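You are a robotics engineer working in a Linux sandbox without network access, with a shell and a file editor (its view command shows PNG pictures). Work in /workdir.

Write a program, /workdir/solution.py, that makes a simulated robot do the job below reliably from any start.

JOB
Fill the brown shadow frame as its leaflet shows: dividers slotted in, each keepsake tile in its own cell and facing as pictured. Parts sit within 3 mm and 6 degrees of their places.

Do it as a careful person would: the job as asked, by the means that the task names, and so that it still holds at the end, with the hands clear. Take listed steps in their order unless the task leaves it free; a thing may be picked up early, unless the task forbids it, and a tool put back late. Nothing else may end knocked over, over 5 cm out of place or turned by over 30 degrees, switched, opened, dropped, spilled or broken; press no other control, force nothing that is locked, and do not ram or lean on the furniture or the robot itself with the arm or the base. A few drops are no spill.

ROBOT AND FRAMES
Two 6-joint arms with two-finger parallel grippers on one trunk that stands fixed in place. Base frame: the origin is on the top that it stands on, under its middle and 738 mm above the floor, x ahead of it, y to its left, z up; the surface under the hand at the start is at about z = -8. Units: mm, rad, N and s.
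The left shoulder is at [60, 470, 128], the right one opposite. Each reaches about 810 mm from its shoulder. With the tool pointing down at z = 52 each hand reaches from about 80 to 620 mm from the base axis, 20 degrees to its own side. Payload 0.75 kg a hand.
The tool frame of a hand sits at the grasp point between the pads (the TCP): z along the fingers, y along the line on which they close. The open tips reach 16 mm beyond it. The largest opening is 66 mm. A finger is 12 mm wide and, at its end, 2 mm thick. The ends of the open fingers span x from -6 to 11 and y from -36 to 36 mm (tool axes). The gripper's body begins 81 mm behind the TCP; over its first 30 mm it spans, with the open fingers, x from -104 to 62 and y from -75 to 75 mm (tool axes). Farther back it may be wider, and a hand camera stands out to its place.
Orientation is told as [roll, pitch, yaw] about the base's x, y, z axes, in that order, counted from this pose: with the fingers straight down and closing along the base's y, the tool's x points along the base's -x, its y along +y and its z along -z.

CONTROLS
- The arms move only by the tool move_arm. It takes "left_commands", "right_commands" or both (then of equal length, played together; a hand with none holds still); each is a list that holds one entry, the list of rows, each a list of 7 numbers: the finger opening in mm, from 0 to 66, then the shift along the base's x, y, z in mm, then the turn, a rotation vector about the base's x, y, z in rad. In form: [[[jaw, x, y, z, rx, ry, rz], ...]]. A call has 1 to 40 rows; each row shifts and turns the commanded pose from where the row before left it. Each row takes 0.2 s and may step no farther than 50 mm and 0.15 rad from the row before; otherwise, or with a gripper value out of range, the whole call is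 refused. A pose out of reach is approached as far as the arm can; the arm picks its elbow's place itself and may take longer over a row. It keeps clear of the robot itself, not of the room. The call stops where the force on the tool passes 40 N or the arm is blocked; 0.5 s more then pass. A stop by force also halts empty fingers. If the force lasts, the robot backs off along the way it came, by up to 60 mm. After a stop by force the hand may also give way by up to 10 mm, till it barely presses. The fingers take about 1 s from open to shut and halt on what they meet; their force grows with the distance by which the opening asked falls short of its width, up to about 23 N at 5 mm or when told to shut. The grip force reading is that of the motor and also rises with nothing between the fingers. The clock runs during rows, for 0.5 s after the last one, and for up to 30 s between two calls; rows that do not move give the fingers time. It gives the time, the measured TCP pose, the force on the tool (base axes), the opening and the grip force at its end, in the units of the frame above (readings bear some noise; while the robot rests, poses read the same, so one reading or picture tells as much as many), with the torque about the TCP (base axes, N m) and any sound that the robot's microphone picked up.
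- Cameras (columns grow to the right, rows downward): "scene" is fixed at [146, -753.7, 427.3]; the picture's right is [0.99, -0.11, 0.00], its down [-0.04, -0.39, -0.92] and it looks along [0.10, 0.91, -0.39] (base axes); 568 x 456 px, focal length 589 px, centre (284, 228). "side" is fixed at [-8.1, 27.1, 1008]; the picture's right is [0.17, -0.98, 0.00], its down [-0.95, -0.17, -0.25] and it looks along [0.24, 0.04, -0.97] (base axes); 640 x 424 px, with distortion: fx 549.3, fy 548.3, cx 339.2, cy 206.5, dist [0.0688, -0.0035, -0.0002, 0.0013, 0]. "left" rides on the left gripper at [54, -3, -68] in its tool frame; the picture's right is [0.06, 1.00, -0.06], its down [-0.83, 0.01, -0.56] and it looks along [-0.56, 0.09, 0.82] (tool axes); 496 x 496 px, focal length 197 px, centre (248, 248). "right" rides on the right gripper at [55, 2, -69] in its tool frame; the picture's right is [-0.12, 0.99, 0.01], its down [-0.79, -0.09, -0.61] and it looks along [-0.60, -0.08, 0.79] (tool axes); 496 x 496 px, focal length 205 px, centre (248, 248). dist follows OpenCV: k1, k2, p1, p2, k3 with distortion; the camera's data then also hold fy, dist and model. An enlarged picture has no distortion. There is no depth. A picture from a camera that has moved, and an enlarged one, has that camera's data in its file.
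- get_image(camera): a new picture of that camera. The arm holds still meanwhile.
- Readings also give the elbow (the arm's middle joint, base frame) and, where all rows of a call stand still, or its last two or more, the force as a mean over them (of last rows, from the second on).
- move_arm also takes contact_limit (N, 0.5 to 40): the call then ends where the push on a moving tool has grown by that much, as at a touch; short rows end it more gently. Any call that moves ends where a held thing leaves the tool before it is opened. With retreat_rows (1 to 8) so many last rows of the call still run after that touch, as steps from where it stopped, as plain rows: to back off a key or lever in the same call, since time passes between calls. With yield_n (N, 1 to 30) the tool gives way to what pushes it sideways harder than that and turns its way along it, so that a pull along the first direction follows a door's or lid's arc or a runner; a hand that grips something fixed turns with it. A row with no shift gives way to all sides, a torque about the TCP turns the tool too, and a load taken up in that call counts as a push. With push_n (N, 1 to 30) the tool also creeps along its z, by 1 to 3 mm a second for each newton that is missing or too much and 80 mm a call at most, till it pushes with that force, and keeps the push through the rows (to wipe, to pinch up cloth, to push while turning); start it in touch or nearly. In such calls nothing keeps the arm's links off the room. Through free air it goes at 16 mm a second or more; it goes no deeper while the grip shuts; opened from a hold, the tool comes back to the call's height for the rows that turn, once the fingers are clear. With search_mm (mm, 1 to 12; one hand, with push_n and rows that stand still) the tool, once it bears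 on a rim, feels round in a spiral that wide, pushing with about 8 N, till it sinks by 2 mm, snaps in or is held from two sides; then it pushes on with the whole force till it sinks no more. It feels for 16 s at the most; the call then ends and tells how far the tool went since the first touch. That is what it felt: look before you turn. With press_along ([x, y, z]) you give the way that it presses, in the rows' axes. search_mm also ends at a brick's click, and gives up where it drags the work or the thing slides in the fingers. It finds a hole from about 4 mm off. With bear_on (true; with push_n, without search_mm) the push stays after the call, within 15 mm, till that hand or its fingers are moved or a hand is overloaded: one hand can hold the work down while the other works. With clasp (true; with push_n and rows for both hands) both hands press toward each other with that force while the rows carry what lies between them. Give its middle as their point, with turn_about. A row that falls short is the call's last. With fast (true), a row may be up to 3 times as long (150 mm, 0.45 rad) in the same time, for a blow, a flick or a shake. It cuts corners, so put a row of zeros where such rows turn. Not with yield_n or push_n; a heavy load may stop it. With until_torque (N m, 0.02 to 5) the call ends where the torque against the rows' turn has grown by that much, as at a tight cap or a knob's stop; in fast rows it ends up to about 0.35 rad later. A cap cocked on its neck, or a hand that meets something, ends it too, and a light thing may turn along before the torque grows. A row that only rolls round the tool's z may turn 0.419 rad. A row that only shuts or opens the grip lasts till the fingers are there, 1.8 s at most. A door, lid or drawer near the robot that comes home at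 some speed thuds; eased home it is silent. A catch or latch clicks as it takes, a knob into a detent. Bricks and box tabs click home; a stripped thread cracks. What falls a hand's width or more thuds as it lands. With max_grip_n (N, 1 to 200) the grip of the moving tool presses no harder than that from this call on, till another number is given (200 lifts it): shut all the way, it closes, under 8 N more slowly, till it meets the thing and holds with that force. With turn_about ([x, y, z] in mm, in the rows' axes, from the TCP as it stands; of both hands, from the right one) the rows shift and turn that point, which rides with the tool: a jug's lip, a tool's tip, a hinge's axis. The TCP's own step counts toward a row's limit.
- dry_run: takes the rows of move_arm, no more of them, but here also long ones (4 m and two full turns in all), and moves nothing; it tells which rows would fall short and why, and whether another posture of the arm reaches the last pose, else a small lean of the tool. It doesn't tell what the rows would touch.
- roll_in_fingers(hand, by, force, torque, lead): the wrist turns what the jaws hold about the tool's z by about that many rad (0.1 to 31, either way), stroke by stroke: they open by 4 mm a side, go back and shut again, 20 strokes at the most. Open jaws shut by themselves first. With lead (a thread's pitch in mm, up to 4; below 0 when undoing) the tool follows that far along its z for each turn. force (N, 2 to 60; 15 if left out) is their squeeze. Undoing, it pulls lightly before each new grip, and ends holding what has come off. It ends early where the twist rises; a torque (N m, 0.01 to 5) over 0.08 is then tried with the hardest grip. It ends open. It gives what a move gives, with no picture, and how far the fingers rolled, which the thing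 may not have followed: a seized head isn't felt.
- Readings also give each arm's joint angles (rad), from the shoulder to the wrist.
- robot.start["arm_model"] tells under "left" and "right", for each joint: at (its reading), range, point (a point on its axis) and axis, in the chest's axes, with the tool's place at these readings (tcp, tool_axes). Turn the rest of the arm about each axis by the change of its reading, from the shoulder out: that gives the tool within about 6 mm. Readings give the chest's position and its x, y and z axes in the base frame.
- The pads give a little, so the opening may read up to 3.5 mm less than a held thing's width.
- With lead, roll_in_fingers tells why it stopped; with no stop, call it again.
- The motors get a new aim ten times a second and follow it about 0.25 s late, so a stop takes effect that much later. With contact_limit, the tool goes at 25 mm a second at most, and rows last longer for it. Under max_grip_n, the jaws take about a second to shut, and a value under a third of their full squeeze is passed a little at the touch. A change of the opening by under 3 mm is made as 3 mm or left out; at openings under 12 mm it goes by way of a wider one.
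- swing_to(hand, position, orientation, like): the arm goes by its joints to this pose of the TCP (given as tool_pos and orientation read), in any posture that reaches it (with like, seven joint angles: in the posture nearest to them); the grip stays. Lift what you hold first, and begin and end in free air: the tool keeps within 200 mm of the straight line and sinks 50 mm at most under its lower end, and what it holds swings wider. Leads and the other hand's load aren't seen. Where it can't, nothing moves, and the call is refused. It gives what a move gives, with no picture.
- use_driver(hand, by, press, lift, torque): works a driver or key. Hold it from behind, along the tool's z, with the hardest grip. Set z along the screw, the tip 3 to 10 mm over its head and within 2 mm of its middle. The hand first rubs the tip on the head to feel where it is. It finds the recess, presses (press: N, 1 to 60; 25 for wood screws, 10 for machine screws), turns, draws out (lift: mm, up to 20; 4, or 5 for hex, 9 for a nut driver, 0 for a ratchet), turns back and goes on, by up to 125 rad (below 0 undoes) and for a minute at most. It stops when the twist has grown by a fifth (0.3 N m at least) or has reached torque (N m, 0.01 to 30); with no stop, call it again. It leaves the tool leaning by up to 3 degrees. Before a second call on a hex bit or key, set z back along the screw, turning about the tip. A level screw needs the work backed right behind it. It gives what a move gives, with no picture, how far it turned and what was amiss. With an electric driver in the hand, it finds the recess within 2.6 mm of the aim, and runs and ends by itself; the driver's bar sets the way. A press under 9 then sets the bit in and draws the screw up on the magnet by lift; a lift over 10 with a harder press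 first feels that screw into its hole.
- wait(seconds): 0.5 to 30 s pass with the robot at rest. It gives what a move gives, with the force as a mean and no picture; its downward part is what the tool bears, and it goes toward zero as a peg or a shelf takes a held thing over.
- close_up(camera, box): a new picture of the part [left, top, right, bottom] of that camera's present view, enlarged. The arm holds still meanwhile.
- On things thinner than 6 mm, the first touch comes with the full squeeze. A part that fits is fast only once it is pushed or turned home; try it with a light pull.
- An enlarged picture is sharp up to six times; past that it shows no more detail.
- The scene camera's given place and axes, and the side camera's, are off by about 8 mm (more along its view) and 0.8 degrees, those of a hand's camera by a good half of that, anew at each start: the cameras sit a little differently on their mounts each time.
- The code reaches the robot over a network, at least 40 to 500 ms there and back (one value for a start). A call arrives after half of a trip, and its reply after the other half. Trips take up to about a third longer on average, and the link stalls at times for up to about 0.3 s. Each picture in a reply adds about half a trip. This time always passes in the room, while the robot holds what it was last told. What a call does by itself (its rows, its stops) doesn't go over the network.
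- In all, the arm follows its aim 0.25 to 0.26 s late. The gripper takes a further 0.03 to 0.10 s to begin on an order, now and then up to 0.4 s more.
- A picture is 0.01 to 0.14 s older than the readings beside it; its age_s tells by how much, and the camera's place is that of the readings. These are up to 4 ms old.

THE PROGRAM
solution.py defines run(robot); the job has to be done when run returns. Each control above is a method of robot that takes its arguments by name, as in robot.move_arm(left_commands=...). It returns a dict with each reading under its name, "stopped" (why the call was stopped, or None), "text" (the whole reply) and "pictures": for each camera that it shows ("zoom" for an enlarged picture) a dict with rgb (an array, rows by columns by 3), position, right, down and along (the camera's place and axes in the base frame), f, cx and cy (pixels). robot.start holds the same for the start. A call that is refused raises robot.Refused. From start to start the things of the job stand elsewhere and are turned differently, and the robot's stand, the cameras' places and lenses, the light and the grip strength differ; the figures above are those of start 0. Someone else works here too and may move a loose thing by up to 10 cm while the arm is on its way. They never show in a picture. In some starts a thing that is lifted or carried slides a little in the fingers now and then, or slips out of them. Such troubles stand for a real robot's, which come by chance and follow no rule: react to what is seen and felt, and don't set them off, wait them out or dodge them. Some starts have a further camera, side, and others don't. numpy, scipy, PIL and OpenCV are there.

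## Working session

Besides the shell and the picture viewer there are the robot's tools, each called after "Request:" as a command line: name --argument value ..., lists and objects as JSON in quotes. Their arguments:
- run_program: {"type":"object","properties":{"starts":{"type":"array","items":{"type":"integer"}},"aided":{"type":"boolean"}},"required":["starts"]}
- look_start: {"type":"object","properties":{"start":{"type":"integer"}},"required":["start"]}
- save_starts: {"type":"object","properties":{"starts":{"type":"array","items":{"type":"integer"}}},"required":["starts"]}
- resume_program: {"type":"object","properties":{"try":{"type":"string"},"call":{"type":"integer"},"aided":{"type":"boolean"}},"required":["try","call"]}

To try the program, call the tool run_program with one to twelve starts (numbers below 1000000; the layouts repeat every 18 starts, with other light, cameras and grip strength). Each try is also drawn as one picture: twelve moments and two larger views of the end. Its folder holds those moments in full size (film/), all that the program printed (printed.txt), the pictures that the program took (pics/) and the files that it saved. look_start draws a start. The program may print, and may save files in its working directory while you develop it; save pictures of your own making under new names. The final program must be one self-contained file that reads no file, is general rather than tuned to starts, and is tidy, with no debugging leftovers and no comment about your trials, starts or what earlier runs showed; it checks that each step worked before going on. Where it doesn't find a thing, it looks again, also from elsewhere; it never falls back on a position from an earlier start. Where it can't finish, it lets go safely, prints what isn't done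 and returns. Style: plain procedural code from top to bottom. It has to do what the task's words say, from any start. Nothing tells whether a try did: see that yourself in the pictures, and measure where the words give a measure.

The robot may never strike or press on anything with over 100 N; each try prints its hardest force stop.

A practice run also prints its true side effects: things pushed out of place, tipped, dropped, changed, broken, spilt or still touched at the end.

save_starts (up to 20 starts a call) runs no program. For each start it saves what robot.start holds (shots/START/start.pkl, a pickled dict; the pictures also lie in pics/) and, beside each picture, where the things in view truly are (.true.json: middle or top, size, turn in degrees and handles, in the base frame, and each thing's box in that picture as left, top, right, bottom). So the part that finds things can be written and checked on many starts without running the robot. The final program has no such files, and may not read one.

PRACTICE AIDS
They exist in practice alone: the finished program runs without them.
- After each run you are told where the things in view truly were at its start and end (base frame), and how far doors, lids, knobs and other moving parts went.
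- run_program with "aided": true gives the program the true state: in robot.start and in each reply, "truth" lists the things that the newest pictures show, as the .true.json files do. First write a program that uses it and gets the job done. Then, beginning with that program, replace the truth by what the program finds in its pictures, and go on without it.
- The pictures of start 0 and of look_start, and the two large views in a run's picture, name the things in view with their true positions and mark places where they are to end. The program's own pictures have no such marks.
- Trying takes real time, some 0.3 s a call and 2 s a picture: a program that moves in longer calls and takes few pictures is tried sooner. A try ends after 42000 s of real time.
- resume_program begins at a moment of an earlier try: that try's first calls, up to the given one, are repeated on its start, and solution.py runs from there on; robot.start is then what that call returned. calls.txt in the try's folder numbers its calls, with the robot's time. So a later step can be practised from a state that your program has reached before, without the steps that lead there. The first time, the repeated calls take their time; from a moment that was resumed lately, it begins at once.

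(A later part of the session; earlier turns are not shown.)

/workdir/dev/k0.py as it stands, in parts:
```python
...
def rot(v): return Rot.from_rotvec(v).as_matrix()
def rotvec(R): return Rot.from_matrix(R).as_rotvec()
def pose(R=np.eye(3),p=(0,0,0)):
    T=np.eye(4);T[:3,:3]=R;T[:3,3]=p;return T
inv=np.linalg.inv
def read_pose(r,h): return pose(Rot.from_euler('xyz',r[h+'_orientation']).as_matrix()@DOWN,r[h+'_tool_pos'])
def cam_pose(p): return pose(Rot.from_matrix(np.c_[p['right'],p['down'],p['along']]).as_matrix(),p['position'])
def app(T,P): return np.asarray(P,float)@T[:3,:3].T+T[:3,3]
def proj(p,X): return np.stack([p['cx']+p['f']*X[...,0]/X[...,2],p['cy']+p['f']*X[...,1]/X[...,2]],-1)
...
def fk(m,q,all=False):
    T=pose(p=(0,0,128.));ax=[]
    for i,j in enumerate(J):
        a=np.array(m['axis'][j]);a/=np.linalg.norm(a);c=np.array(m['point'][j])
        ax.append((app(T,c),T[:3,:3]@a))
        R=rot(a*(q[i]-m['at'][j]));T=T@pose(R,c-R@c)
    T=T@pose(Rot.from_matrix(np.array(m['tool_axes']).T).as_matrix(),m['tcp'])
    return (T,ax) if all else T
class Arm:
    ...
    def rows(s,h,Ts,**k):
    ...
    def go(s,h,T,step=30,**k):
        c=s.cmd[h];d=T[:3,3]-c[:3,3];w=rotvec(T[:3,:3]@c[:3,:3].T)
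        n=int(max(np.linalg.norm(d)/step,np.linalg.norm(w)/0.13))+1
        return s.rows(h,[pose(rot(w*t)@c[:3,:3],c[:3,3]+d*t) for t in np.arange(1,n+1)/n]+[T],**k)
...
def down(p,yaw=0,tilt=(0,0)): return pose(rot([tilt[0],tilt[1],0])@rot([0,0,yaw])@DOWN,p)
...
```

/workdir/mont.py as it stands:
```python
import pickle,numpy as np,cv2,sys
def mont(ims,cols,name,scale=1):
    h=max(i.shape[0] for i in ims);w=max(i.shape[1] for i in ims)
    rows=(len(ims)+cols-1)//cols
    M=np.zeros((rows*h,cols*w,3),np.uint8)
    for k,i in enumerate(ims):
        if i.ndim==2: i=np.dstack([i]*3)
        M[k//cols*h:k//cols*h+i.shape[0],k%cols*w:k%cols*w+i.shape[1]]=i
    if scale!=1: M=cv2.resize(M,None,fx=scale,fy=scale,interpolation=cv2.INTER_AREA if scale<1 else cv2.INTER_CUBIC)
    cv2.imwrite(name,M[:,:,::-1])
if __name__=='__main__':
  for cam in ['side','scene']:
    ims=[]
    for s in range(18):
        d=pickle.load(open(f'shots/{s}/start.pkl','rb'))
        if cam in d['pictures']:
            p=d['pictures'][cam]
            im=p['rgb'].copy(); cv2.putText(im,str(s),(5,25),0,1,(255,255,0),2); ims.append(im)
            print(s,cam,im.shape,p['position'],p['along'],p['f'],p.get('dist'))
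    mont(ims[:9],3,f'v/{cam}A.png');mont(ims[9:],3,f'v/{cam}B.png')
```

View /workdir/v/m.png

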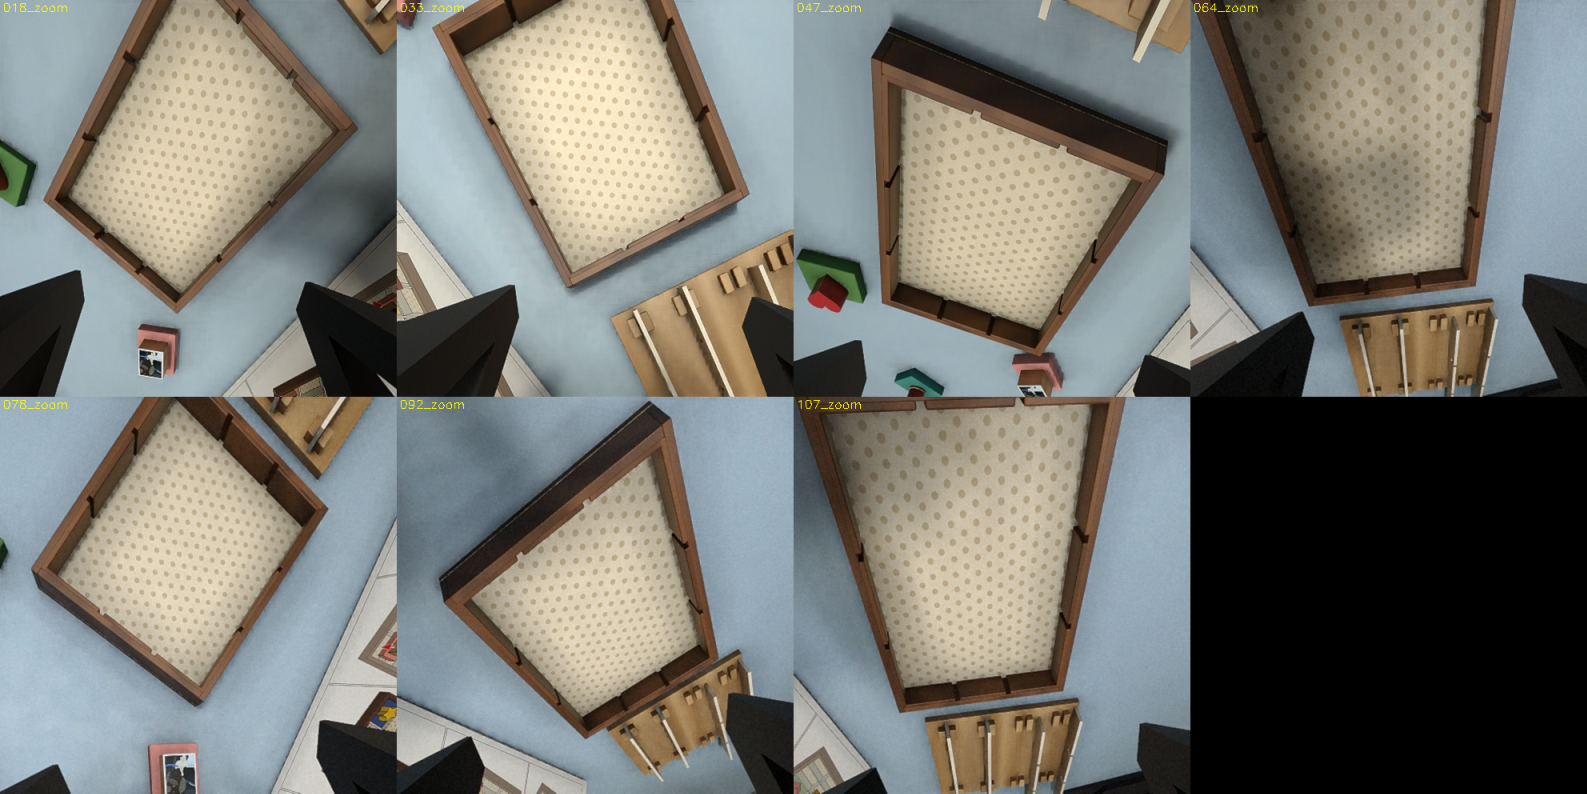

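```bash
cd /workdir; cat > dev/v0.py <<'E'
from k0 import *
def rect(x0,x1,y0,y1): return np.array([[x0,y0],[x1,y0],[x1,y1],[x0,y1]],float)
def prism(loops,z0,z1,top,side=None):
    a=np.vstack(loops);b=np.vstack([np.roll(l,-1,0) for l in loops]);c=np.vstack([np.roll(l,1,0) for l in loops])
    return dict(a=a,b=b,c=c,z=(z0,z1),top=np.array(top,float),side=np.array(side or top,float))
TABLE=(135,152,162);WOOD=(135,92,62);CREAM=(220,205,170)
def frame_shape(L=92,W=74,H=27,t=8,gd=3,gw=2,gx=28.5,gy=22.5,fl=3):
    l,w=L-t,W-t
    half=[(-l,-w)]+[p for x in(-gx,gx) for p in((x-gw,-w),(x-gw,-w-gd),(x+gw,-w-gd),(x+gw,-w))]+[(l,-w)]+[p for y in(-gy,gy) for p in((l,y-gw),(l+gd,y-gw),(l+gd,y+gw),(l,y+gw))]
    inner=np.vstack([half,-np.array(half)])
    return [prism([rect(-L,L,-W,W),inner],0,H,WOOD),prism([inner],fl-0.1,fl,CREAM)]
def feat(rgb):
    v=np.log(np.asarray(rgb,np.float32)+25)
    return np.stack([0.5*v.mean(-1),(v[...,0]-v[...,2])*0.707,(2*v[...,1]-v[...,0]-v[...,2])*0.408],-1)
def cast(things,eye,dirs):
    depth=np.full(len(dirs),np.inf);col=np.tile(np.array(TABLE,float),(len(dirs),1))
    for th in things:
        R=th['T'][:3,:3];o=(eye-th['T'][:3,3])@R/th['s'];D=dirs@R/th['s']+1e-12
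        for p in th['shape']:
            lo=(np.r_[p['a'].min(0),p['z'][0]]-o)/D;hi=(np.r_[p['a'].max(0),p['z'][1]]-o)/D
            k=np.flatnonzero(np.minimum(lo,hi).max(1)<=np.maximum(lo,hi).min(1))
            if not len(k): continue
            d=D[k];e=p['b']-p['a'];w=p['a']-o[:2]
            den=d[:,:1]*e[:,1]-d[:,1:2]*e[:,0]+1e-15
            t=(w[:,0]*e[:,1]-w[:,1]*e[:,0])/den;u=(w[:,0]*d[:,1:2]-w[:,1]*d[:,:1])/den
            crosses=(u>=0)&(u<1);z=o[2]+t*d[:,2:]
            ts=np.where(crosses&(t>0)&(z>=p['z'][0])&(z<=p['z'][1]),t,np.inf)
            j=ts.argmin(1);ts=ts.min(1)
            tc=np.minimum(lo[k,2],hi[k,2])
            cap=((crosses&(t>tc[:,None])).sum(1)%2==1)&(tc>0)
            n=np.c_[e[j,1],-e[j,0],np.zeros(len(j))];n/=np.linalg.norm(n,axis=1)[:,None];n[cap]=(0,0,1)
            n*=-np.sign((n*d).sum(1))[:,None]
            c=np.where(cap[:,None],p['top'],p['side'])*(0.55+0.45*np.clip(n@R[2],0,1))[:,None]
            tt=np.where(cap,tc,ts);near=tt<depth[k]
            depth[k[near]]=tt[near];col[k[near]]=c[near]
    return depth,col
def edge_points(shape,step):
    P=[];D=[]
    for p in shape:
        for a,b,c in zip(p['a'],p['b'],p['c']):
            segs=[(np.r_[a,z],np.r_[b,z]) for z in p['z']]
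            if (b-a)@(a-c)<0.7*np.linalg.norm(b-a)*np.linalg.norm(a-c) and p['z'][1]-p['z'][0]>1: segs.append((np.r_[a,p['z'][0]],np.r_[a,p['z'][1]]))
            for u,v in segs:
                L=np.linalg.norm(v-u);n=max(1,round(L/step))
                P.append(u+(v-u)*((np.arange(n)+.5)/n)[:,None]);D.append(np.tile((v-u)/L,(n,1)))
    return np.vstack(P),np.vstack(D)
def make_view(p,T=None,mask=None):
    v=dict(f=p['f'],cx=p['cx']-.5,cy=p['cy']-.5,rgb=p['rgb'],T=cam_pose(p) if T is None else T)
    v['img']=cv2.GaussianBlur(p['rgb'].astype(np.float32),(0,0),0.8)
    v['free']=np.ones(p['rgb'].shape[:2],bool) if mask is None else mask
    return v
def pix(v,P): 
    X=app(inv(v['T']),P);X[...,2]=np.maximum(X[...,2],1);return proj(v,X)
def rays(v,uv):
    d=np.stack([(uv[...,0]-v['cx'])/v['f'],(uv[...,1]-v['cy'])/v['f'],np.ones(uv.shape[:-1])],-1)@v['T'][:3,:3].T
    return d/np.linalg.norm(d,axis=-1,keepdims=True)
def sample(img,uv): return cv2.remap(img,uv[...,0].astype(np.float32),uv[...,1].astype(np.float32),cv2.INTER_LINEAR,borderMode=cv2.BORDER_REPLICATE)
def visible_edges(v,th,others,step=2.5):
    P,D=edge_points(th['shape'],step);P=app(th['T'],P*th['s']);D=D@th['T'][:3,:3].T
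    uv=pix(v,P);t=pix(v,P+D*.1)-uv;ln=np.linalg.norm(t,axis=1);t/=ln[:,None]+1e-9;n=np.c_[-t[:,1],t[:,0]]
    h,w=v['free'].shape;eye=v['T'][:3,3];dist=np.linalg.norm(P-eye,axis=1)
    k=np.flatnonzero((uv[:,0]>3)&(uv[:,0]<w-4)&(uv[:,1]>3)&(uv[:,1]<h-4)&(ln*10*dist/v['f']>0.25))
    k=k[v['free'][uv[k,1].astype(int),uv[k,0].astype(int)]]
    P,uv,n,dist=P[k],uv[k],n[k],dist[k]
    dep,col=cast([th]+others,eye,rays(v,np.vstack([uv+n*s for s in(-1.5,-.02,.02,1.5)])))
    dep=dep.reshape(4,-1);col=feat(col).reshape(4,-1,3);d=col[2]-col[1]
    ok=(np.maximum(dep[1],dep[2])>dist-.3)&(np.linalg.norm(d,axis=1)>.05)&(np.linalg.norm(col[0]-col[1],axis=1)+np.linalg.norm(col[3]-col[2],axis=1)<.05)
    return P[ok],n[ok],d[ok]
def responses(v,uv,n,d,reach):
    s=np.arange(-reach-2,reach+3);t=np.c_[n[:,1],-n[:,0]]
    line=uv[:,None]+n[:,None]*s[:,None]
    rgb=sum(sample(v['img'],line+t[:,None]*k) for k in(-1.5,0,1.5))/3
    F=feat(rgb);g=F[:,2:]-F[:,:-2];mag=np.linalg.norm(g,axis=2)+1e-6
    cos=np.clip((g*d[:,None]).sum(2)/mag/np.linalg.norm(d,axis=1)[:,None],0,1)
    lin=np.linalg.norm(rgb[:,2:]-rgb[:,:-2],axis=2)
    a,b,c=lin[:,:-2],lin[:,1:-1],lin[:,2:]
    peak=(b>a)&(b>=c)
    off=s[2:-2]+np.where(peak,0.5*(a-c)/np.minimum(a-2*b+c,-1e-6),0)
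    q=(cos**2*mag**2/(mag**2+0.06**2))[:,1:-1]
    return off,q*peak,q
def moved(T,x,c):
    R=rot(x[3:6]);return pose(R,c-R@c+x[:3])@T
def fit(views,th,others=(),sig=(20,20,20,.1,.1,.1,1e-6),spreads=(12,8,5,3,2,1.2,.8),step=2.5):
    th=dict(th);tot=np.zeros(7);W0=np.diag(1/np.square(sig))
    for sp in spreads:
        data=[];c=th['T'][:3,3]
        for v in views:
            P,n,d=visible_edges(v,th,list(others),step)
            if len(P)<5: continue
            uv=pix(v,P);off,q,_=responses(v,uv,n,d,int(3*sp)+2)
            g=np.stack([((pix(v,P+e*.01)-uv)*n).sum(1)/.01 for e in np.eye(3)],1)
            data.append((np.c_[g,np.cross(P-c,g),((P-c)*g).sum(1)],off,q))
        if not data: th['score']=0;return th
        Jm,off,q=[np.vstack(z) for z in zip(*data)];x=np.zeros(7)
        for it in range(8):
            w=q*np.exp(-.5*((off-(Jm@x)[:,None])/sp)**2);ws=w.sum(1)
            y=(w*off).sum(1)/(ws+1e-9);wt=ws/(ws+.15)
            H=Jm.T@(Jm*wt[:,None])/(4*sp*sp)
            x=np.linalg.solve(H+W0,Jm.T@(wt*y)/(4*sp*sp)-W0@tot)
        tot+=x;th['T']=moved(th['T'],x,c);th['s']=th['s']*(1+x[6])
    th['score']=float((ws>.2).mean());th['n']=len(ws);th['rms']=float(np.sqrt((wt*(y-Jm@x)**2).sum()/wt.sum()));th['cov']=inv(H+W0)
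    return th
def shift_search(v,th,others=(),reach=60):
    P,n,d=visible_edges(v,th,list(others),6);uv=pix(v,P)
    F=feat(cv2.GaussianBlur(v['img'],(0,0),2))
    g=np.arange(-reach,reach+1,3.);S=np.stack(np.meshgrid(g,g),-1).reshape(-1,1,2)
    e=sample(F,uv+S+4*n)-sample(F,uv+S-4*n)
    sc=(e*d).sum((1,2));s=S[sc.argmax(),0];m=uv.mean(0)
    w=np.cross(rays(v,m),rays(v,m+s));th=dict(th);th['T']=moved(th['T'],np.r_[0,0,0,w],v['T'][:3,3]);return th
def draw(v,things,k=2):
    im=cv2.resize(v['rgb'],None,fx=k,fy=k,interpolation=cv2.INTER_CUBIC)
    for th in things:
        P,n,d=visible_edges(v,th,[o for o in things if o is not th],1.5)
        for u in (pix(v,P)+.5)*k-.5: cv2.circle(im,(int(u[0]*16),int(u[1]*16)),14,(0,255,0),-1,cv2.LINE_AA,4)
    return im
E
cat > dev/a1.py <<'E'
import sys,time;sys.path[:0]=['/workdir/dev','/workdir']
from v0 import *
from mont import mont
for run in sys.argv[1:]:
    st,log=pickle.load(open(run+'/log.pkl','rb'))
    F=[t for t in st['truth'] if t['name']=='shadow frame'][0]
    T0=pose(rot([0,0,np.radians(F['yaw'])]),F['centre'][:2]+[F['foot_top_z'][0]]);s=(F['size'][0]+F['size'][1])/332
    out=[];ims=[]
    for h,cmd,r,p in log:
        v=make_view(p);th=dict(shape=frame_shape(),T=T0,s=s);t=time.time()
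        th=fit([v],shift_search(v,th))
        C=T0@inv(th['T'])@v['T'];out.append((C,th['score'],th['rms']));ims.append(draw(v,[th]))
    print(run,time.time()-t,np.round([o[1] for o in out],2),np.round(np.mean([o[2] for o in out]),2))
    pickle.dump((T0,s,out),open(run+'/fit.pkl','wb'))
mont(ims[5::20],2,'v/m.png',.8)
E
python3 dev/a1.py runs/005_start1 runs/005_start17
```

```text
runs/005_start1 0.1852731704711914 [0.86 0.84 0.9  0.91 0.83 0.81 0.83 0.85 0.83 0.89 0.59 0.8  0.92 0.91
 0.83 0.92 0.78 0.65 0.8  0.87 0.89 0.85 0.8  0.66 0.79 0.83 0.84 0.84
 0.86 0.89 0.87 0.72 0.74 0.79 0.8  0.76 0.72 0.89 0.87 0.82 0.79 0.76
 0.8  0.78] 0.58
runs/005_start17 0.19486737251281738 [0.78 0.78 0.95 0.91 0.84 0.91 0.82 0.82 0.83 0.67 0.93 0.85 0.81 0.76
 0.89 0.85 0.73 0.76 0.82 0.92 0.97 0.84 0.85 0.83 0.73 0.82 0.85 0.72
 0.78 0.82 0.84 0.82 0.77 0.74 0.81 0.75 0.76 0.48 0.81 0.76 0.76 0.79
 0.73 0.78] 0.63
```

View /workdir/v/m.png

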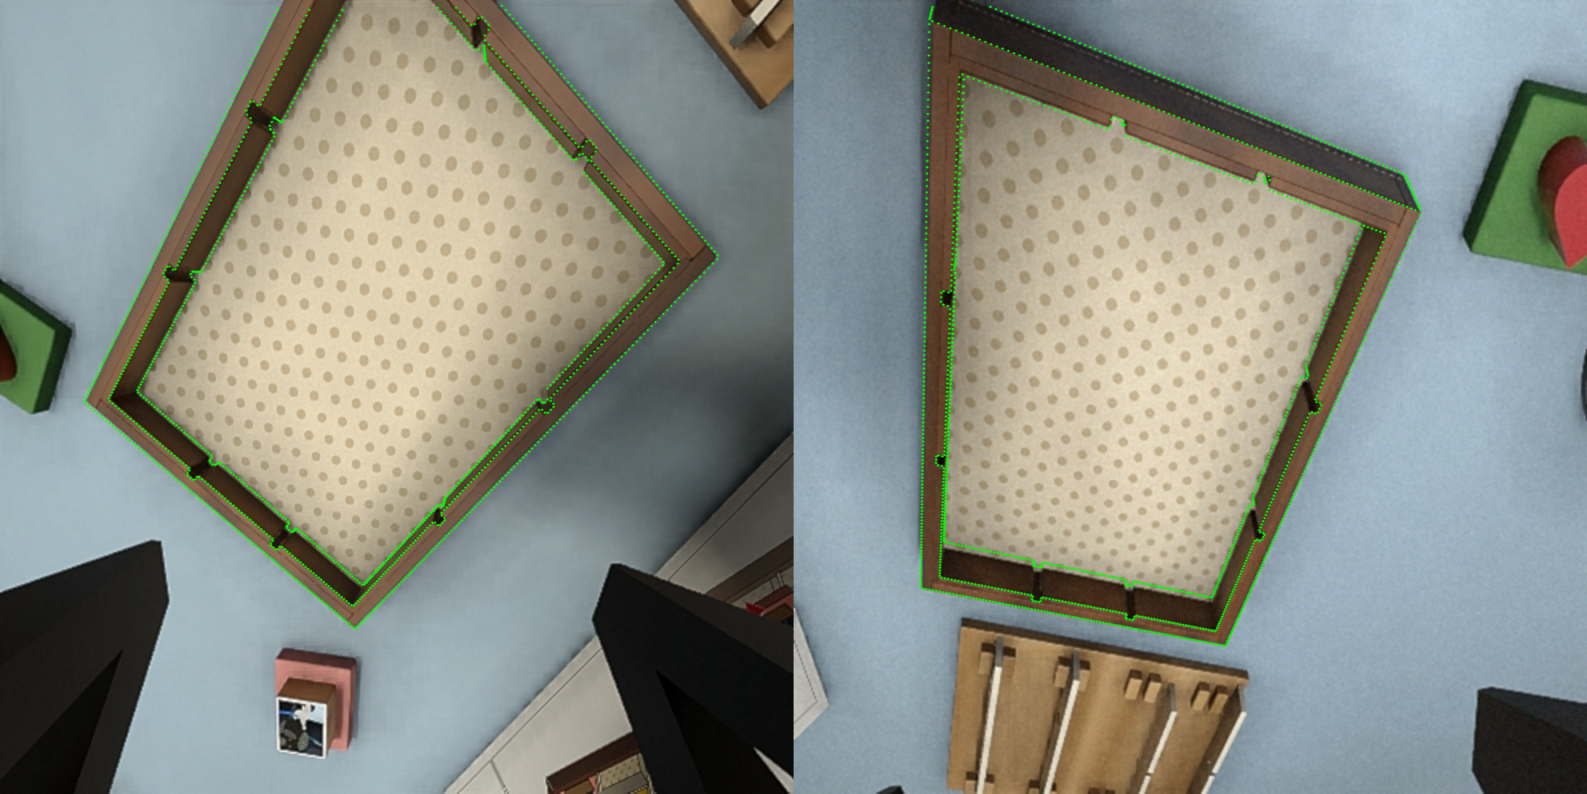

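```bash
cd /workdir; sed -i 's/    return P\[ok\],n\[ok\],d\[ok\]/    visible_edges.idx=k[ok]\n    return P[ok],n[ok],d[ok]/' dev/v0.py
cat > dev/shapefit.py <<'E'
from v0 import *
def shapefit(obs,maker,par,step=1.5,sps=(2,1.2,.8,.6,.6),bias=False):
    names=list(par)
    for sp in sps:
        H=np.eye(len(names))*1.;b=np.zeros(len(names));rs=[]
        sh=maker(**par);P0,_=edge_points(sh,step)
        dP=[(edge_points(maker(**{**par,k:par[k]+1e-5}),step)[0]-P0)/1e-5 for k in names]
        for o in obs:
            v,th=o[:2];others=o[2] if len(o)>2 else []
            th['shape']=sh;th.update(fit([v],th,others,spreads=(sp,),step=step))
            P,n,d=visible_edges(v,th,others,step);idx=visible_edges.idx
            uv=pix(v,P);off,q,_=responses(v,uv,n,d,int(3*sp)+2)
            g=np.stack([((pix(v,P+e*.01)-uv)*n).sum(1)/.01 for e in np.eye(3)],1)
            w=q*np.exp(-.5*(off/sp)**2);ws=w.sum(1);y=(w*off).sum(1)/(ws+1e-9);wt=np.sqrt(ws/(ws+.15))
            A=np.c_[g,np.cross(P-P.mean(0),g)]*wt[:,None]
            B=np.stack([((x[idx]@th['T'][:3,:3].T*th['s'])*g).sum(1) for x in dP],1)*wt[:,None]
            B-=A@np.linalg.lstsq(A,B,rcond=None)[0]
            H+=B.T@B;b+=B.T@(y*wt);rs.append((th['rms'],th['score']))
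        x=np.linalg.solve(H,b)
        for k,d in zip(names,x): par[k]+=d
        print(np.mean(rs,0).round(3),{k:round(float(v),2) for k,v in par.items()})
    return par
E
cat > dev/a2.py <<'E'
import sys,time;sys.path[:0]=['/workdir/dev','/workdir']
from shapefit import *
for run in sys.argv[1:]:
    st,log=pickle.load(open(run+'/log.pkl','rb'));T0,s,out=pickle.load(open(run+'/fit.pkl','rb'))
    obs=[(make_view(l[3],o[0]),dict(T=T0,s=s)) for l,o in zip(log,out)]
    shapefit(obs,frame_shape,dict(W=74.01,H=27.01,t=8.01,gd=3.01,gw=2.01,gx=28.51,gy=22.51,fl=3.01),sps=(1.5,1,.7,.6))
    out=[(T0@inv(th['T'])@v['T'],th['score'],th['rms']) for v,th in obs]
    pickle.dump((T0,s,out),open(run+'/fit.pkl','wb'))
E
python3 dev/a2.py runs/005_start1 runs/005_start17
cat > dev/a3.py <<'E'
import sys,time;sys.path[:0]=['/workdir/dev','/workdir']
from v0 import *
np.set_printoptions(suppress=True,linewidth=200,precision=1)
for run in sys.argv[1:]:
    st,log=pickle.load(open(run+'/log.pkl','rb'));T0,s,out=pickle.load(open(run+'/fit.pkl','rb'))
    for (h,cmd,r,p),o in list(zip(log,out))[::2]:
        Tr=read_pose(r,h);M=inv(Tr)@cam_pose(p);Tt=o[0]@inv(M);q=np.array(r[h+'_joint angles'])[J]
        Tf=fk(st['arm_model'][h],q)
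        e=lambda A,B:np.r_[A[:3,3]-B[:3,3],np.degrees(rotvec(A[:3,:3]@B[:3,:3].T))]
        print(h[0],q,'true-read',e(Tt,Tr),'tool',np.degrees(rotvec(Tr[:3,:3].T@Tt[:3,:3])),'fk',np.abs(e(Tf,Tr)).max().round(1),'read-cmd',e(Tr,cmd))
E
python3 dev/a3.py runs/005_start1
```

```text
[0.824 0.933] {'W': 73.98, 'H': 26.6, 't': 7.63, 'gd': 2.81, 'gw': 2.2, 'gx': 28.52, 'gy': 22.55, 'fl': 4.11}
[0.498 0.942] {'W': 73.99, 'H': 26.49, 't': 7.65, 'gd': 2.81, 'gw': 2.21, 'gx': 28.53, 'gy': 22.54, 'fl': 5.2}
[0.306 0.937] {'W': 73.99, 'H': 26.48, 't': 7.65, 'gd': 2.82, 'gw': 2.19, 'gx': 28.53, 'gy': 22.53, 'fl': 5.3}
[0.285 0.931] {'W': 73.99, 'H': 26.48, 't': 7.65, 'gd': 2.82, 'gw': 2.19, 'gx': 28.53, 'gy': 22.53, 'fl': 5.32}
[0.786 0.918] {'W': 74.01, 'H': 26.61, 't': 7.6, 'gd': 2.77, 'gw': 2.21, 'gx': 28.52, 'gy': 22.57, 'fl': 3.25}
[0.537 0.891] {'W': 74.04, 'H': 26.55, 't': 7.55, 'gd': 2.71, 'gw': 2.22, 'gx': 28.53, 'gy': 22.57, 'fl': 4.0}
[0.431 0.874] {'W': 74.04, 'H': 26.54, 't': 7.6, 'gd': 2.73, 'gw': 2.2, 'gx': 28.54, 'gy': 22.56, 'fl': 4.91}
[0.362 0.881] {'W': 74.05, 'H': 26.52, 't': 7.63, 'gd': 2.75, 'gw': 2.19, 'gx': 28.54, 'gy': 22.55, 'fl': 5.16}
l [ 0.6 -0.1  2.1  0.8  1.2 -0.4] true-read [ 8.8  0.3  9.4 -2.5  1.3  1.6] tool [ 2.4 -1.7 -1.4] fk 0.2 read-cmd [ 2.8  3.5  4.3 -0.6  0.2  1. ]
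l [1.  0.4 1.1 0.2 1.8 1.9] true-read [-1.4  4.3  7.7 -1.8  2.3  0.2] tool [-0.6  2.9  0.1] fk 0.2 read-cmd [ 0.3  1.8 -1.9  1.4 -0.5 -0.1]
l [1.  0.1 1.7 0.3 1.1 0.8] true-read [ 2.4  1.8  7.1 -1.9  2.   1.3] tool [ 2.3  1.3 -1.6] fk 0.4 read-cmd [ 0.2  5.4 -1.4  0.2  0.1  0.9]
l [ 0.9  0.1  1.6  0.4  1.4 -1.1] true-read [ 3.1 -2.1  9.3 -2.7  2.3  0.8] tool [ 1.  -3.4 -0.8] fk 0.4 read-cmd [ 0.1 -2.6 -2.7  0.9  2.1 -0.2]
l [ 0.9 -0.1  1.7  0.5  1.3 -0.8] true-read [ 3.7 -1.1 10.  -2.5  2.2  0.7] tool [ 1.8 -2.7 -1. ] fk 0.4 read-cmd [-2.3  2.2 -1.7  0.3  1.2 -0.9]
l [ 0.6 -0.1  1.9  0.6  1.3  0.8] true-read [25.7  7.4  6.  -2.7  1.2  1.2] tool [ 2.5  1.6 -1. ] fk 0.2 read-cmd [ 1.5 -1.5 -2.1  0.7 -0.4  0.1]
l [ 0.7 -0.3  2.1  0.6  1.1  1.1] true-read [ 2.2  2.5  7.4 -2.3  1.6  1. ] tool [ 1.4  2.1 -1.5] fk 0.2 read-cmd [ 0.6 -2.5  0.2  1.  -0.3  0.5]
l [ 0.7  0.   1.5  0.5  1.6 -0.4] true-read [ 4.8 -0.3  8.6 -2.7  1.8  0.5] tool [ 2.6 -2.  -0.4] fk 0.6 read-cmd [-1.3 -0.2 -2.5 -0.1  1.6  0.5]
l [ 1.1  0.4  1.2  0.3  1.5 -1. ] true-read [ 2.2 -3.8  8.9 -1.9  2.8  0.8] tool [ 1.4 -3.2 -0.5] fk 0.5 read-cmd [ 0.5 -1.7 -9.9  1.5  1.8  0.4]
l [0.9 0.4 1.2 0.4 1.6 0.3] true-read [ 3.7  0.7  7.6 -2.3  1.9  0.6] tool [ 3.   0.2 -0.2] fk 0.2 read-cmd [ 0.9  2.5 -2.2 -0.3  0.4  0.7]
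l [0.9 0.2 1.4 0.3 1.6 1.8] true-read [-0.5  1.3  7.8 -1.4  2.2  0.5] tool [-0.7  2.5 -0.6] fk 0.3 read-cmd [-1.5  2.2 -1.3  1.3 -0.7  0.3]
r [1.  0.3 1.3 0.3 1.4 0.4] true-read [  4.9   5.1 -12.3  -3.2  -4.    0.9] tool [ 4.9 -0.9 -1.5] fk 0.4 read-cmd [-0.8 -3.   1.6  0.   0.6 -0.7]
r [ 1.2 -0.2  1.9  0.3  0.9 -1. ] true-read [ -1.4   5.4 -10.   -2.5  -4.3   2. ] tool [ 1.2  3.4 -3.9] fk 0.2 read-cmd [-1.5  0.4  0.7 -1.3  1.7  0.6]
r [ 0.9  0.4  1.2  0.4  1.5 -0.2] true-read [  0.4   5.  -12.8  -3.4  -3.9   0.9] tool [ 4.8  1.9 -1.1] fk 0.1 read-cmd [-2.  -2.6  0.2  0.   1.2  0.6]
r [ 0.7 -0.3  2.   0.5  1.2  1.2] true-read [  4.5  -0.5 -13.2  -4.6  -2.8   2.1] tool [ 3.  -4.  -2.8] fk 0.4 read-cmd [-1.2  1.4  4.7 -0.3 -0.6 -0.1]
r [ 0.6 -0.1  1.9  0.6  1.3  0.7] true-read [  0.5   0.8 -13.6  -4.9  -2.5   2. ] tool [ 4.8 -2.8 -2.1] fk 0.2 read-cmd [ 1.6  0.2  2.1 -0.4  0.  -0.8]
r [ 1.1  0.2  1.5  0.3  1.2 -0.5] true-read [ -0.1   4.6 -11.3  -2.5  -4.3   1.7] tool [ 3.5  2.9 -2.8] fk 0.6 read-cmd [ 2.1 -5.5 -9.4 -1.8  2.3 -0.3]
r [ 0.8 -0.2  1.8  0.5  1.3 -1.2] true-read [ -2.1   2.9 -13.   -3.8  -3.4   1.2] tool [ 1.   4.6 -2.3] fk 0.2 read-cmd [ 2.8  1.5  3.5 -0.4  1.7  0.9]
r [ 0.6 -0.1  2.   0.8  1.1  0.1] true-read [ -3.2   3.8 -14.7  -4.4  -2.5   3. ] tool [ 5.1  0.4 -2.9] fk 0.2 read-cmd [ 0.3 -1.3  2.4  0.1 -0.1 -0.2]
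r [ 0.6 -0.2  2.4  1.   0.9  0.8] true-read [ -4.6   1.4 -15.6  -4.1  -1.8   4.1] tool [ 4.2 -2.4 -3.6] fk 0.3 read-cmd [-1.3  0.8  6.2 -0.9 -0.2 -0.7]
r [ 0.6 -0.2  1.9  0.7  1.3 -0.2] true-read [ -0.9   4.6 -13.2  -4.6  -2.7   1.9] tool [ 4.6  2.3 -2.3] fk 0.7 read-cmd [-1.6 -0.6 -1.6 -0.1  1.9 -0.3]
r [ 1.  -0.4  1.9  0.3  1.2 -1.1] true-read [  0.6   3.1 -11.2  -3.3  -3.9   0.9] tool [ 1.   4.3 -2.7] fk 0.3 read-cmd [ 0.7  1.5  6.8 -0.7  1.8  0.5]
```

```bash
cd /workdir; sed -i 's/def frame_shape(.*/def frame_shape(L=92,W=74,H=26.48,t=7.65,gd=2.82,gw=2.19,gx=28.53,gy=22.53,fl=5.32):/' dev/v0.py; python3 dev/a1.py runs/005_start1 runs/005_start17
cat > dev/a4.py <<'E'
import sys,time;sys.path[:0]=['/workdir/dev','/workdir']
from v0 import *
from scipy.optimize import least_squares
np.set_printoptions(suppress=True,linewidth=200,precision=2)
e=lambda A,B:np.r_[A[:3,3]-B[:3,3],rotvec(A[:3,:3]@B[:3,:3].T)]
def jac(m,q):
    T,ax=fk(m,q,True);return T,np.array([np.r_[np.cross(a,T[:3,3]-c),a] for c,a in ax]).T,ax
def ik(m,T,q):
    for i in range(5):
        F,Jm,_=jac(m,q);q=q+np.linalg.solve(Jm,e(T,F))
    return q
def grav(m,q):
    T,Jm,ax=jac(m,q);P=[c for c,a in ax]
    ms=[(1,.8,(P[1]+P[2])/2),(2,.7,(P[2]+P[4])/2),(4,.8,P[5])]
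    return np.array([sum(np.cross(p-c,[0,0,-9.81*mm])@a for j,mm,p in ms if j>=i)/1000 for i,(c,a) in enumerate(ax)])
if __name__=='__main__':
 for run in sys.argv[1:]:
    st,log=pickle.load(open(run+'/log.pkl','rb'));T0,s,out=pickle.load(open(run+'/fit.pkl','rb'))
    for hand in('left','right'):
        m=st['arm_model'][hand];M=inv(fk(m,np.array(m['at'])[J]))@cam_pose(st['pictures'][hand]);D=[];qp=None
        for (h,cmd,r,p),o in zip(log,out):
            if h!=hand: continue
            q=ik(m,cam_pose(p)@inv(M),np.array(r[h+'_joint angles'])[J]);qc=ik(m,cmd,q)
            sg=np.sign(q-qp) if qp is not None else q*0;qp=q
            if o[1]>.8: D.append((q,grav(m,q),o[0],sg,qc))
        for mode in range(4):
            def res(x):
                R=[]
                for q,g,C,sg,qc in D:
                    T=fk(m,q+x[:6]+(mode>0)*x[16:22]*g+(mode>1)*x[22:28]*sg+(mode>2)*x[28:34]*(q-D[0][0]))@pose(rot(x[6:9]),x[9:12]*300)@M
                    R.append(e(moved(C,np.r_[x[12:15]*10,0,0,x[15]*.1],T0[:3,3]),T)*[1,1,1,200,200,200])
                return np.r_[np.ravel(R),x*10]
            o=least_squares(res,np.zeros(34),loss='soft_l1');x=o.x
            print(hand,len(D),mode,'rms',np.sqrt((o.fun[:-34].reshape(-1,6)**2).mean(0)),'off',np.degrees(x[:6]),'mount',np.degrees(x[6:9]),x[9:12]*300,np.degrees([x[:0],x[16:22],x[22:28],x[28:]][mode]))
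        Q=np.array([d[0]-d[4] for d in D]);S=np.array([d[3] for d in D]);G=np.array([d[1] for d in D])
        for j in range(6):
            A=np.c_[np.ones(len(Q)),S[:,j],G[:,j]];c=np.linalg.lstsq(A,Q[:,j],rcond=None)[0];print('  j',j,c*1000,round((Q[:,j]-A@c).std()*1000,1),end=';')
        print()
E
python3 dev/a4.py runs/005_start1 runs/005_start17
```

```text
runs/005_start1 0.19242095947265625 [0.88 0.77 0.98 0.95 0.7  0.86 0.93 0.95 0.99 0.96 0.83 0.95 0.98 0.97
 0.92 0.99 0.99 0.9  0.82 0.9  0.96 0.93 0.99 0.91 0.95 0.99 0.99 0.94
 1.   1.   0.99 0.94 0.96 0.97 0.97 0.97 0.99 0.98 0.99 0.99 0.97 0.97
 0.94 0.97] 0.31
runs/005_start17 0.1960148811340332 [0.92 0.96 0.95 0.98 0.89 0.95 0.94 0.99 0.92 0.97 0.99 0.93 0.9  0.87
 0.97 0.91 0.92 0.96 0.93 0.99 0.98 0.91 0.95 0.96 0.86 0.93 0.98 0.82
 0.9  0.95 0.99 0.92 0.94 0.84 0.93 0.87 0.93 0.93 0.89 0.95 0.92 0.9
 0.83 0.92] 0.38
left 20 0 rms [0.76 0.87 0.53 0.64 0.45 0.37] off [-1.05 -0.39 -0.02  3.07  0.12  0.1 ] mount [-0.09 -0.24 -0.1 ] [-2.27  2.52 -3.97] []
left 20 1 rms [0.73 0.88 0.51 0.65 0.42 0.39] off [-1.01 -0.17 -0.42  3.03  0.12  0.06] mount [-0.08 -0.24 -0.06] [-2.23  2.47 -4.32] [ 0.   -0.02  0.1  -0.12 -0.34  0.  ]
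left 20 2 rms [0.7  0.84 0.5  0.67 0.42 0.42] off [-1.07 -0.31 -0.45  3.04  0.19  0.05] mount [-0.09 -0.24 -0.05] [-2.34  2.43 -3.98] [ 0.04 -0.04 -0.01  0.01 -0.03 -0.  ]
left 20 3 rms [0.65 0.85 0.44 0.59 0.46 0.43] off [-1.32 -1.53  1.08  2.7   0.51  0.08] mount [-0.07 -0.23 -0.08] [-2.31  2.38 -2.34] [ 0.31 -1.    0.14 -0.46 -0.45 -0.01]
  j 0 [-1.7  -2.95  0.  ] 10.3;  j 1 [-29.1  -11.83   7.61] 10.9;  j 2 [-301.96  -10.74   87.59] 16.5;  j 3 [16.16  2.97 52.07] 18.5;  j 4 [ 10.51  -1.74 -12.98] 17.4;  j 5 [ 8.12 -3.21  0.  ] 16.0;
right 22 0 rms [0.54 0.61 0.53 0.51 0.42 0.15] off [ 1.35  0.49 -0.27 -5.05  0.46 -0.01] mount [ 0.16 -0.14 -0.01] [-4.15  3.09  7.38] []
right 22 1 rms [0.56 0.59 0.55 0.48 0.32 0.14] off [ 1.35  0.42 -0.6  -4.92  0.39  0.01] mount [ 0.2  -0.12  0.01] [-4.13  2.88  7.88] [-0.    0.01  0.1   0.37  0.55  0.  ]
right 22 2 rms [0.53 0.58 0.52 0.47 0.29 0.19] off [ 1.39  0.54 -0.66 -4.93  0.35  0.02] mount [ 0.19 -0.11  0.02] [-4.05  2.87  7.41] [-0.05  0.01 -0.02 -0.01  0.   -0.01]
right 22 3 rms [0.49 0.56 0.49 0.47 0.31 0.29] off [ 1.43 -0.1  -0.3  -4.96  0.13  0.03] mount [ 0.2  -0.1   0.03] [-4.25  2.94  6.26] [-0.48 -0.85 -0.19 -0.22 -0.16  0.06]
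  j 0 [-7.08 -3.36  0.  ] 9.5;  j 1 [-19.18 -11.77   4.37] 13.5;  j 2 [184.85  -9.26 -55.36] 13.1;  j 3 [ 45.72   3.11 118.7 ] 17.1;  j 4 [  2.71   8.21 138.85] 12.8;  j 5 [ 4.29 -2.34  0.  ] 19.6;
left 22 0 rms [1.23 0.93 0.6  0.96 0.92 0.16] off [-1.08  0.29 -0.3   1.03  1.98  0.15] mount [ 0.06  0.32 -0.15] [-2.03 -4.38 -1.56] []
left 22 1 rms [1.26 0.93 0.58 0.79 0.84 0.23] off [-1.03  0.41 -0.34  0.74  1.9   0.11] mount [ 0.06  0.32 -0.11] [-2.05 -4.41 -2.34] [ 0.   -0.01  0.02 -1.17 -0.21  0.  ]
left 22 2 rms [1.23 0.93 0.57 0.77 0.84 0.28] off [-1.04  0.38 -0.39  0.72  1.88  0.11] mount [ 0.07  0.32 -0.11] [-2.07 -4.46 -2.44] [ 0.   -0.03 -0.04 -0.03  0.01 -0.05]
left 22 3 rms [1.17 0.88 0.49 0.72 0.81 0.31] off [-1.14  1.63 -1.96  0.68  1.97  0.06] mount [ 0.06  0.33 -0.06] [-1.86 -4.28 -2.57] [ 0.31  1.32 -0.4   0.02 -0.23  0.01]
  j 0 [-3.1  -1.92  0.  ] 9.9;  j 1 [-33.46 -12.52   7.6 ] 11.1;  j 2 [-286.    -11.73   82.49] 16.1;  j 3 [14.84  4.39 49.11] 18.3;  j 4 [ 14.93  -4.94 -32.57] 17.1;  j 5 [ 5.07 -7.37  0.  ] 13.9;
right 22 0 rms [0.46 0.41 0.36 0.36 0.28 0.13] off [-0.26 -0.39  0.13  2.55 -1.6   0.94] mount [-0.25 -0.41  0.94] [-1.88 -0.16  4.44] []
right 22 1 rms [0.45 0.41 0.35 0.38 0.28 0.13] off [-0.27 -0.48  0.37  2.55 -1.58  0.94] mount [-0.26 -0.41  0.94] [-1.89 -0.09  4.48] [-0.    0.01 -0.05  0.06 -0.13  0.  ]
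right 22 2 rms [0.4  0.42 0.34 0.38 0.3  0.16] off [-0.31 -0.55  0.54  2.55 -1.54  0.94] mount [-0.28 -0.41  0.94] [-1.91 -0.    4.63] [ 0.02 -0.   -0.02 -0.   -0.03 -0.  ]
right 22 3 rms [0.39 0.4  0.36 0.36 0.31 0.18] off [-0.33 -0.04  0.38  2.52 -1.52  0.93] mount [-0.28 -0.42  0.93] [-1.89 -0.03  4.91] [ 0.12  0.51 -0.03 -0.12 -0.25 -0.  ]
  j 0 [-9.6  -2.42  0.  ] 6.6;  j 1 [-11.07 -10.33   3.49] 11.8;  j 2 [205.47  -9.39 -58.28] 12.0;  j 3 [36.43  2.02 87.62] 12.4;  j 4 [ -6.     5.44 116.36] 13.8;  j 5 [-8.4  -2.64  0.  ] 13.8;
```

```bash
cd /workdir; cat >> dev/k0.py <<'E'
err=lambda A,B:np.r_[A[:3,3]-B[:3,3],rotvec(A[:3,:3]@B[:3,:3].T)]
def jac(m,q):
    T,ax=fk(m,q,True);return T,np.array([np.r_[np.cross(a,T[:3,3]-c),a] for c,a in ax]).T,ax
def ik(m,T,q):
    for i in range(5):
        F,Jm,_=jac(m,q);q=q+np.linalg.solve(Jm,err(T,F))
    return q
E
cat > solution.py <<'E'
import sys; sys.path.insert(0,'/workdir/dev')
from k0 import *
def run(robot):
    A=Arm(robot);h='left';m=robot.start['arm_model'][h];log=[]
    A.go('right',down([260,-380,280])); r=A.go('left',down([230,50,110]))
    qr=lambda r: ik(m,read_pose(r,h),np.array(r[h+'_joint angles'])[J])
    q0=ik(m,A.cmd[h],qr(r))
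    def to(qs,**k):
        r=A.rows(h,[fk(m,q) for q in qs],**k);log.append((qs[-1]-q0,qr(r)-q0,r[h+'_force'],r[h+'_torque']))
    seq=np.r_[np.arange(0,10),np.arange(10,-10,-1),np.arange(-10,10),np.arange(10,-1,-1)]*0.003
    for a in seq: to([q0+a])
    for i in range(12): to([q0+1e-4*(i%2)])
    for i in range(8): to([q0+1e-4*(k%2) for k in range(10)])
    for i in range(8): to([q0+2e-3*(k%2) for k in range(10)])
    for i in range(12): to([q0+0.03*(-1)**i*(1-k/19)*(-1)**(k//2) for k in range(20)])
    for i in range(12): to([q0+0.03*(-1)**i*(1-k/9) for k in range(10)])
    pickle.dump(log,open('log.pkl','wb'))
E
cat > dev/p1.py <<'E'
import sys,pickle,numpy as np,cv2
L=pickle.load(open(sys.argv[1]+'/log.pkl','rb'));C=np.array([l[0] for l in L]);Q=np.array([l[1] for l in L])
im=np.full((900,1400,3),255,np.uint8)
for j in range(6):
    ox,oy=j%2*700+5,j//2*300+150;dx=690/len(C)
    for g in range(-40,41,10): cv2.line(im,(ox,oy+g*3),(ox+690,oy+g*3),(220,220,220))
    for A,c in((C,(255,0,0)),(Q,(0,0,255))):
        P=np.c_[ox+np.arange(len(A))*dx,oy-A[:,j]*3000].astype(np.int32);cv2.polylines(im,[P],False,c,1,cv2.LINE_AA)
        for p in P: cv2.circle(im,tuple(map(int,p)),2,c,-1)
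cv2.imwrite('v/m.png',im)
E
```

```text
(no output)
```

Request:
run_program --starts '[17]'

```text
start 17: the program crashed; ended at 126 s after 92 calls; force stops 0; side effects: none; picture: runs/006_start17/film.png
truly, at the start (base frame, mm): shadow frame middle [225.0, 49.0, 8.0], turned -99.0 degrees; long divider middle [165.0, 269.0, 13.0], turned -99.0 degrees; short divider middle [252.0, 234.0, 13.0], turned 80.0 degrees; long divider middle [203.0, 270.0, 13.0], turned -99.0 degrees; short divider middle [289.0, 227.0, 13.0], turned 80.0 degrees; toy truck tile middle [131.0, -320.0, 12.0], turned 97.0 degrees; thread spool tile middle [150.0, -199.0, 14.0], turned 136.0 degrees; heart tile middle [91.0, -30.0, 11.0], turned 178.0 degrees; star tile middle [217.0, -279.0, 11.0], turned 6.0 degrees; photo block tile middle [284.0, -106.0, 11.0], turned -63.0 degrees; frame leaflet middle [462.0, 18.0, 122.0], turned -91.0 degrees; divider stand middle [234.0, 237.0, 2.0], turned -100.0 degrees
truly, at the end (base frame, mm): shadow frame middle [225.0, 49.0, 8.0], turned -99.0 degrees; long divider middle [165.0, 269.0, 13.0], turned -99.0 degrees; short divider middle [252.0, 234.0, 13.0], turned 80.0 degrees; long divider middle [203.0, 270.0, 13.0], turned -99.0 degrees; short divider middle [289.0, 227.0, 13.0], turned 80.0 degrees; toy truck tile middle [131.0, -320.0, 12.0], turned 97.0 degrees; thread spool tile middle [150.0, -199.0, 14.0], turned 136.0 degrees; heart tile middle [91.0, -30.0, 11.0], turned 178.0 degrees; star tile middle [217.0, -279.0, 11.0], turned 6.0 degrees; photo block tile middle [284.0, -106.0, 11.0], turned -63.0 degrees; divider stand middle [234.0, 237.0, 2.0], turned -100.0 degrees; frame leaflet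 middle [462.0, 18.0, 122.0], turned -91.0 degrees; pink album page middle [249.0, -505.0, 14.0], turned -100.0 degrees; title cover middle [344.0, -523.0, 13.0], turned -100.0 degrees; page rest middle [331.0, -593.0, 3.0], turned -100.0 degrees; yellow album page middle [440.0, -540.0, 14.0], turned -100.0 degrees
Traceback (most recent call last):
  File "solution.py", line 15, in run
    for i in range(12): to([q0+0.03*(-1)**i*(1-k/19)*(-1)**(k//2) for k in range(20)])
                        ~~^^^^^^^^^^^^^^^^^^^^^^^^^^^^^^^^^^^^^^^^^^^^^^^^^^^^^^^^^^^^
  File "solution.py", line 9, in to
    r=A.rows(h,[fk(m,q) for q in qs],**k);log.append((qs[-1]-q0,qr(r)-q0,r[h+'_force'],r[h+'_torque']))
  File "/workdir/dev/k0.py", line 30, in rows
    s.r=s.robot.move_arm(**{h+'_commands':[rows[i:i+40]]},**k)
        ~~~~~~~~~~~~~~~~^^^^^^^^^^^^^^^^^^^^^^^^^^^^^^^^^^^^^^
Refused: row 3 steps farther than a row can; nothing moved
```

```bash
cd /workdir; python3 dev/p1.py $(ls -d runs/* | tail -1)
```

```text
Traceback (most recent call last):
  File "/workdir/dev/p1.py", line 2, in <module>
    L=pickle.load(open(sys.argv[1]+'/log.pkl','rb'));C=np.array([l[0] for l in L]);Q=np.array([l[1] for l in L])
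                  ~~~~^^^^^^^^^^^^^^^^^^^^^^^^^^^^^
FileNotFoundError: [Errno 2] No such file or directory: 'runs/006_start17/log.pkl'
```

View /workdir/v/m.png

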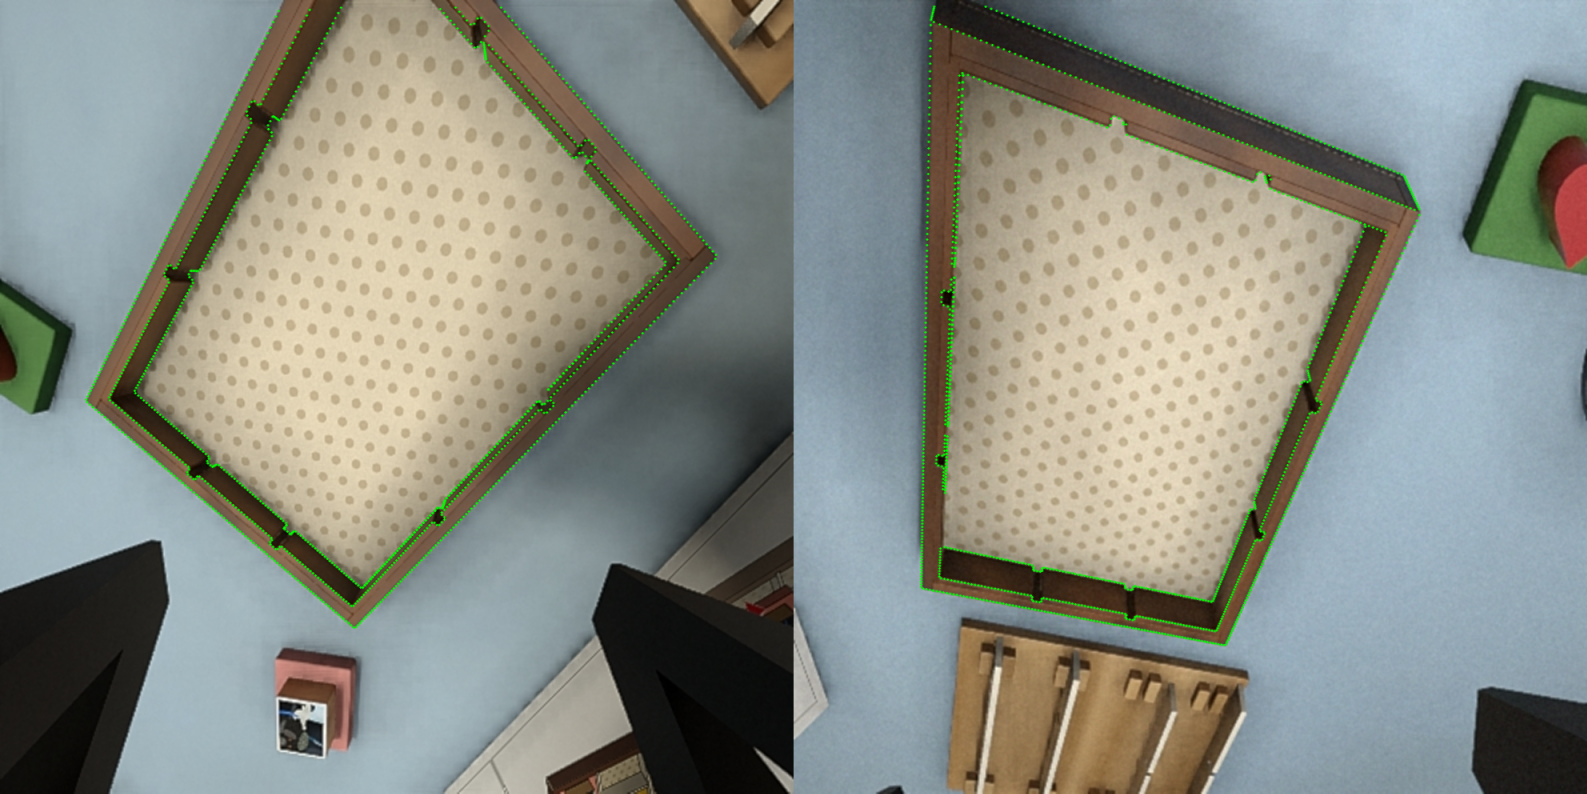

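```bash
cd /workdir; rm v/m.png; sed -i 's/to(\[q0+0.03\*(-1)\*\*i\*(1-k\/19)\*(-1)\*\*(k\/\/2)/to([q0+0.018*(-1)**i*(1-k\/19)*(-1)**(k\/\/2)/' solution.py
```

```text
(no output)
```

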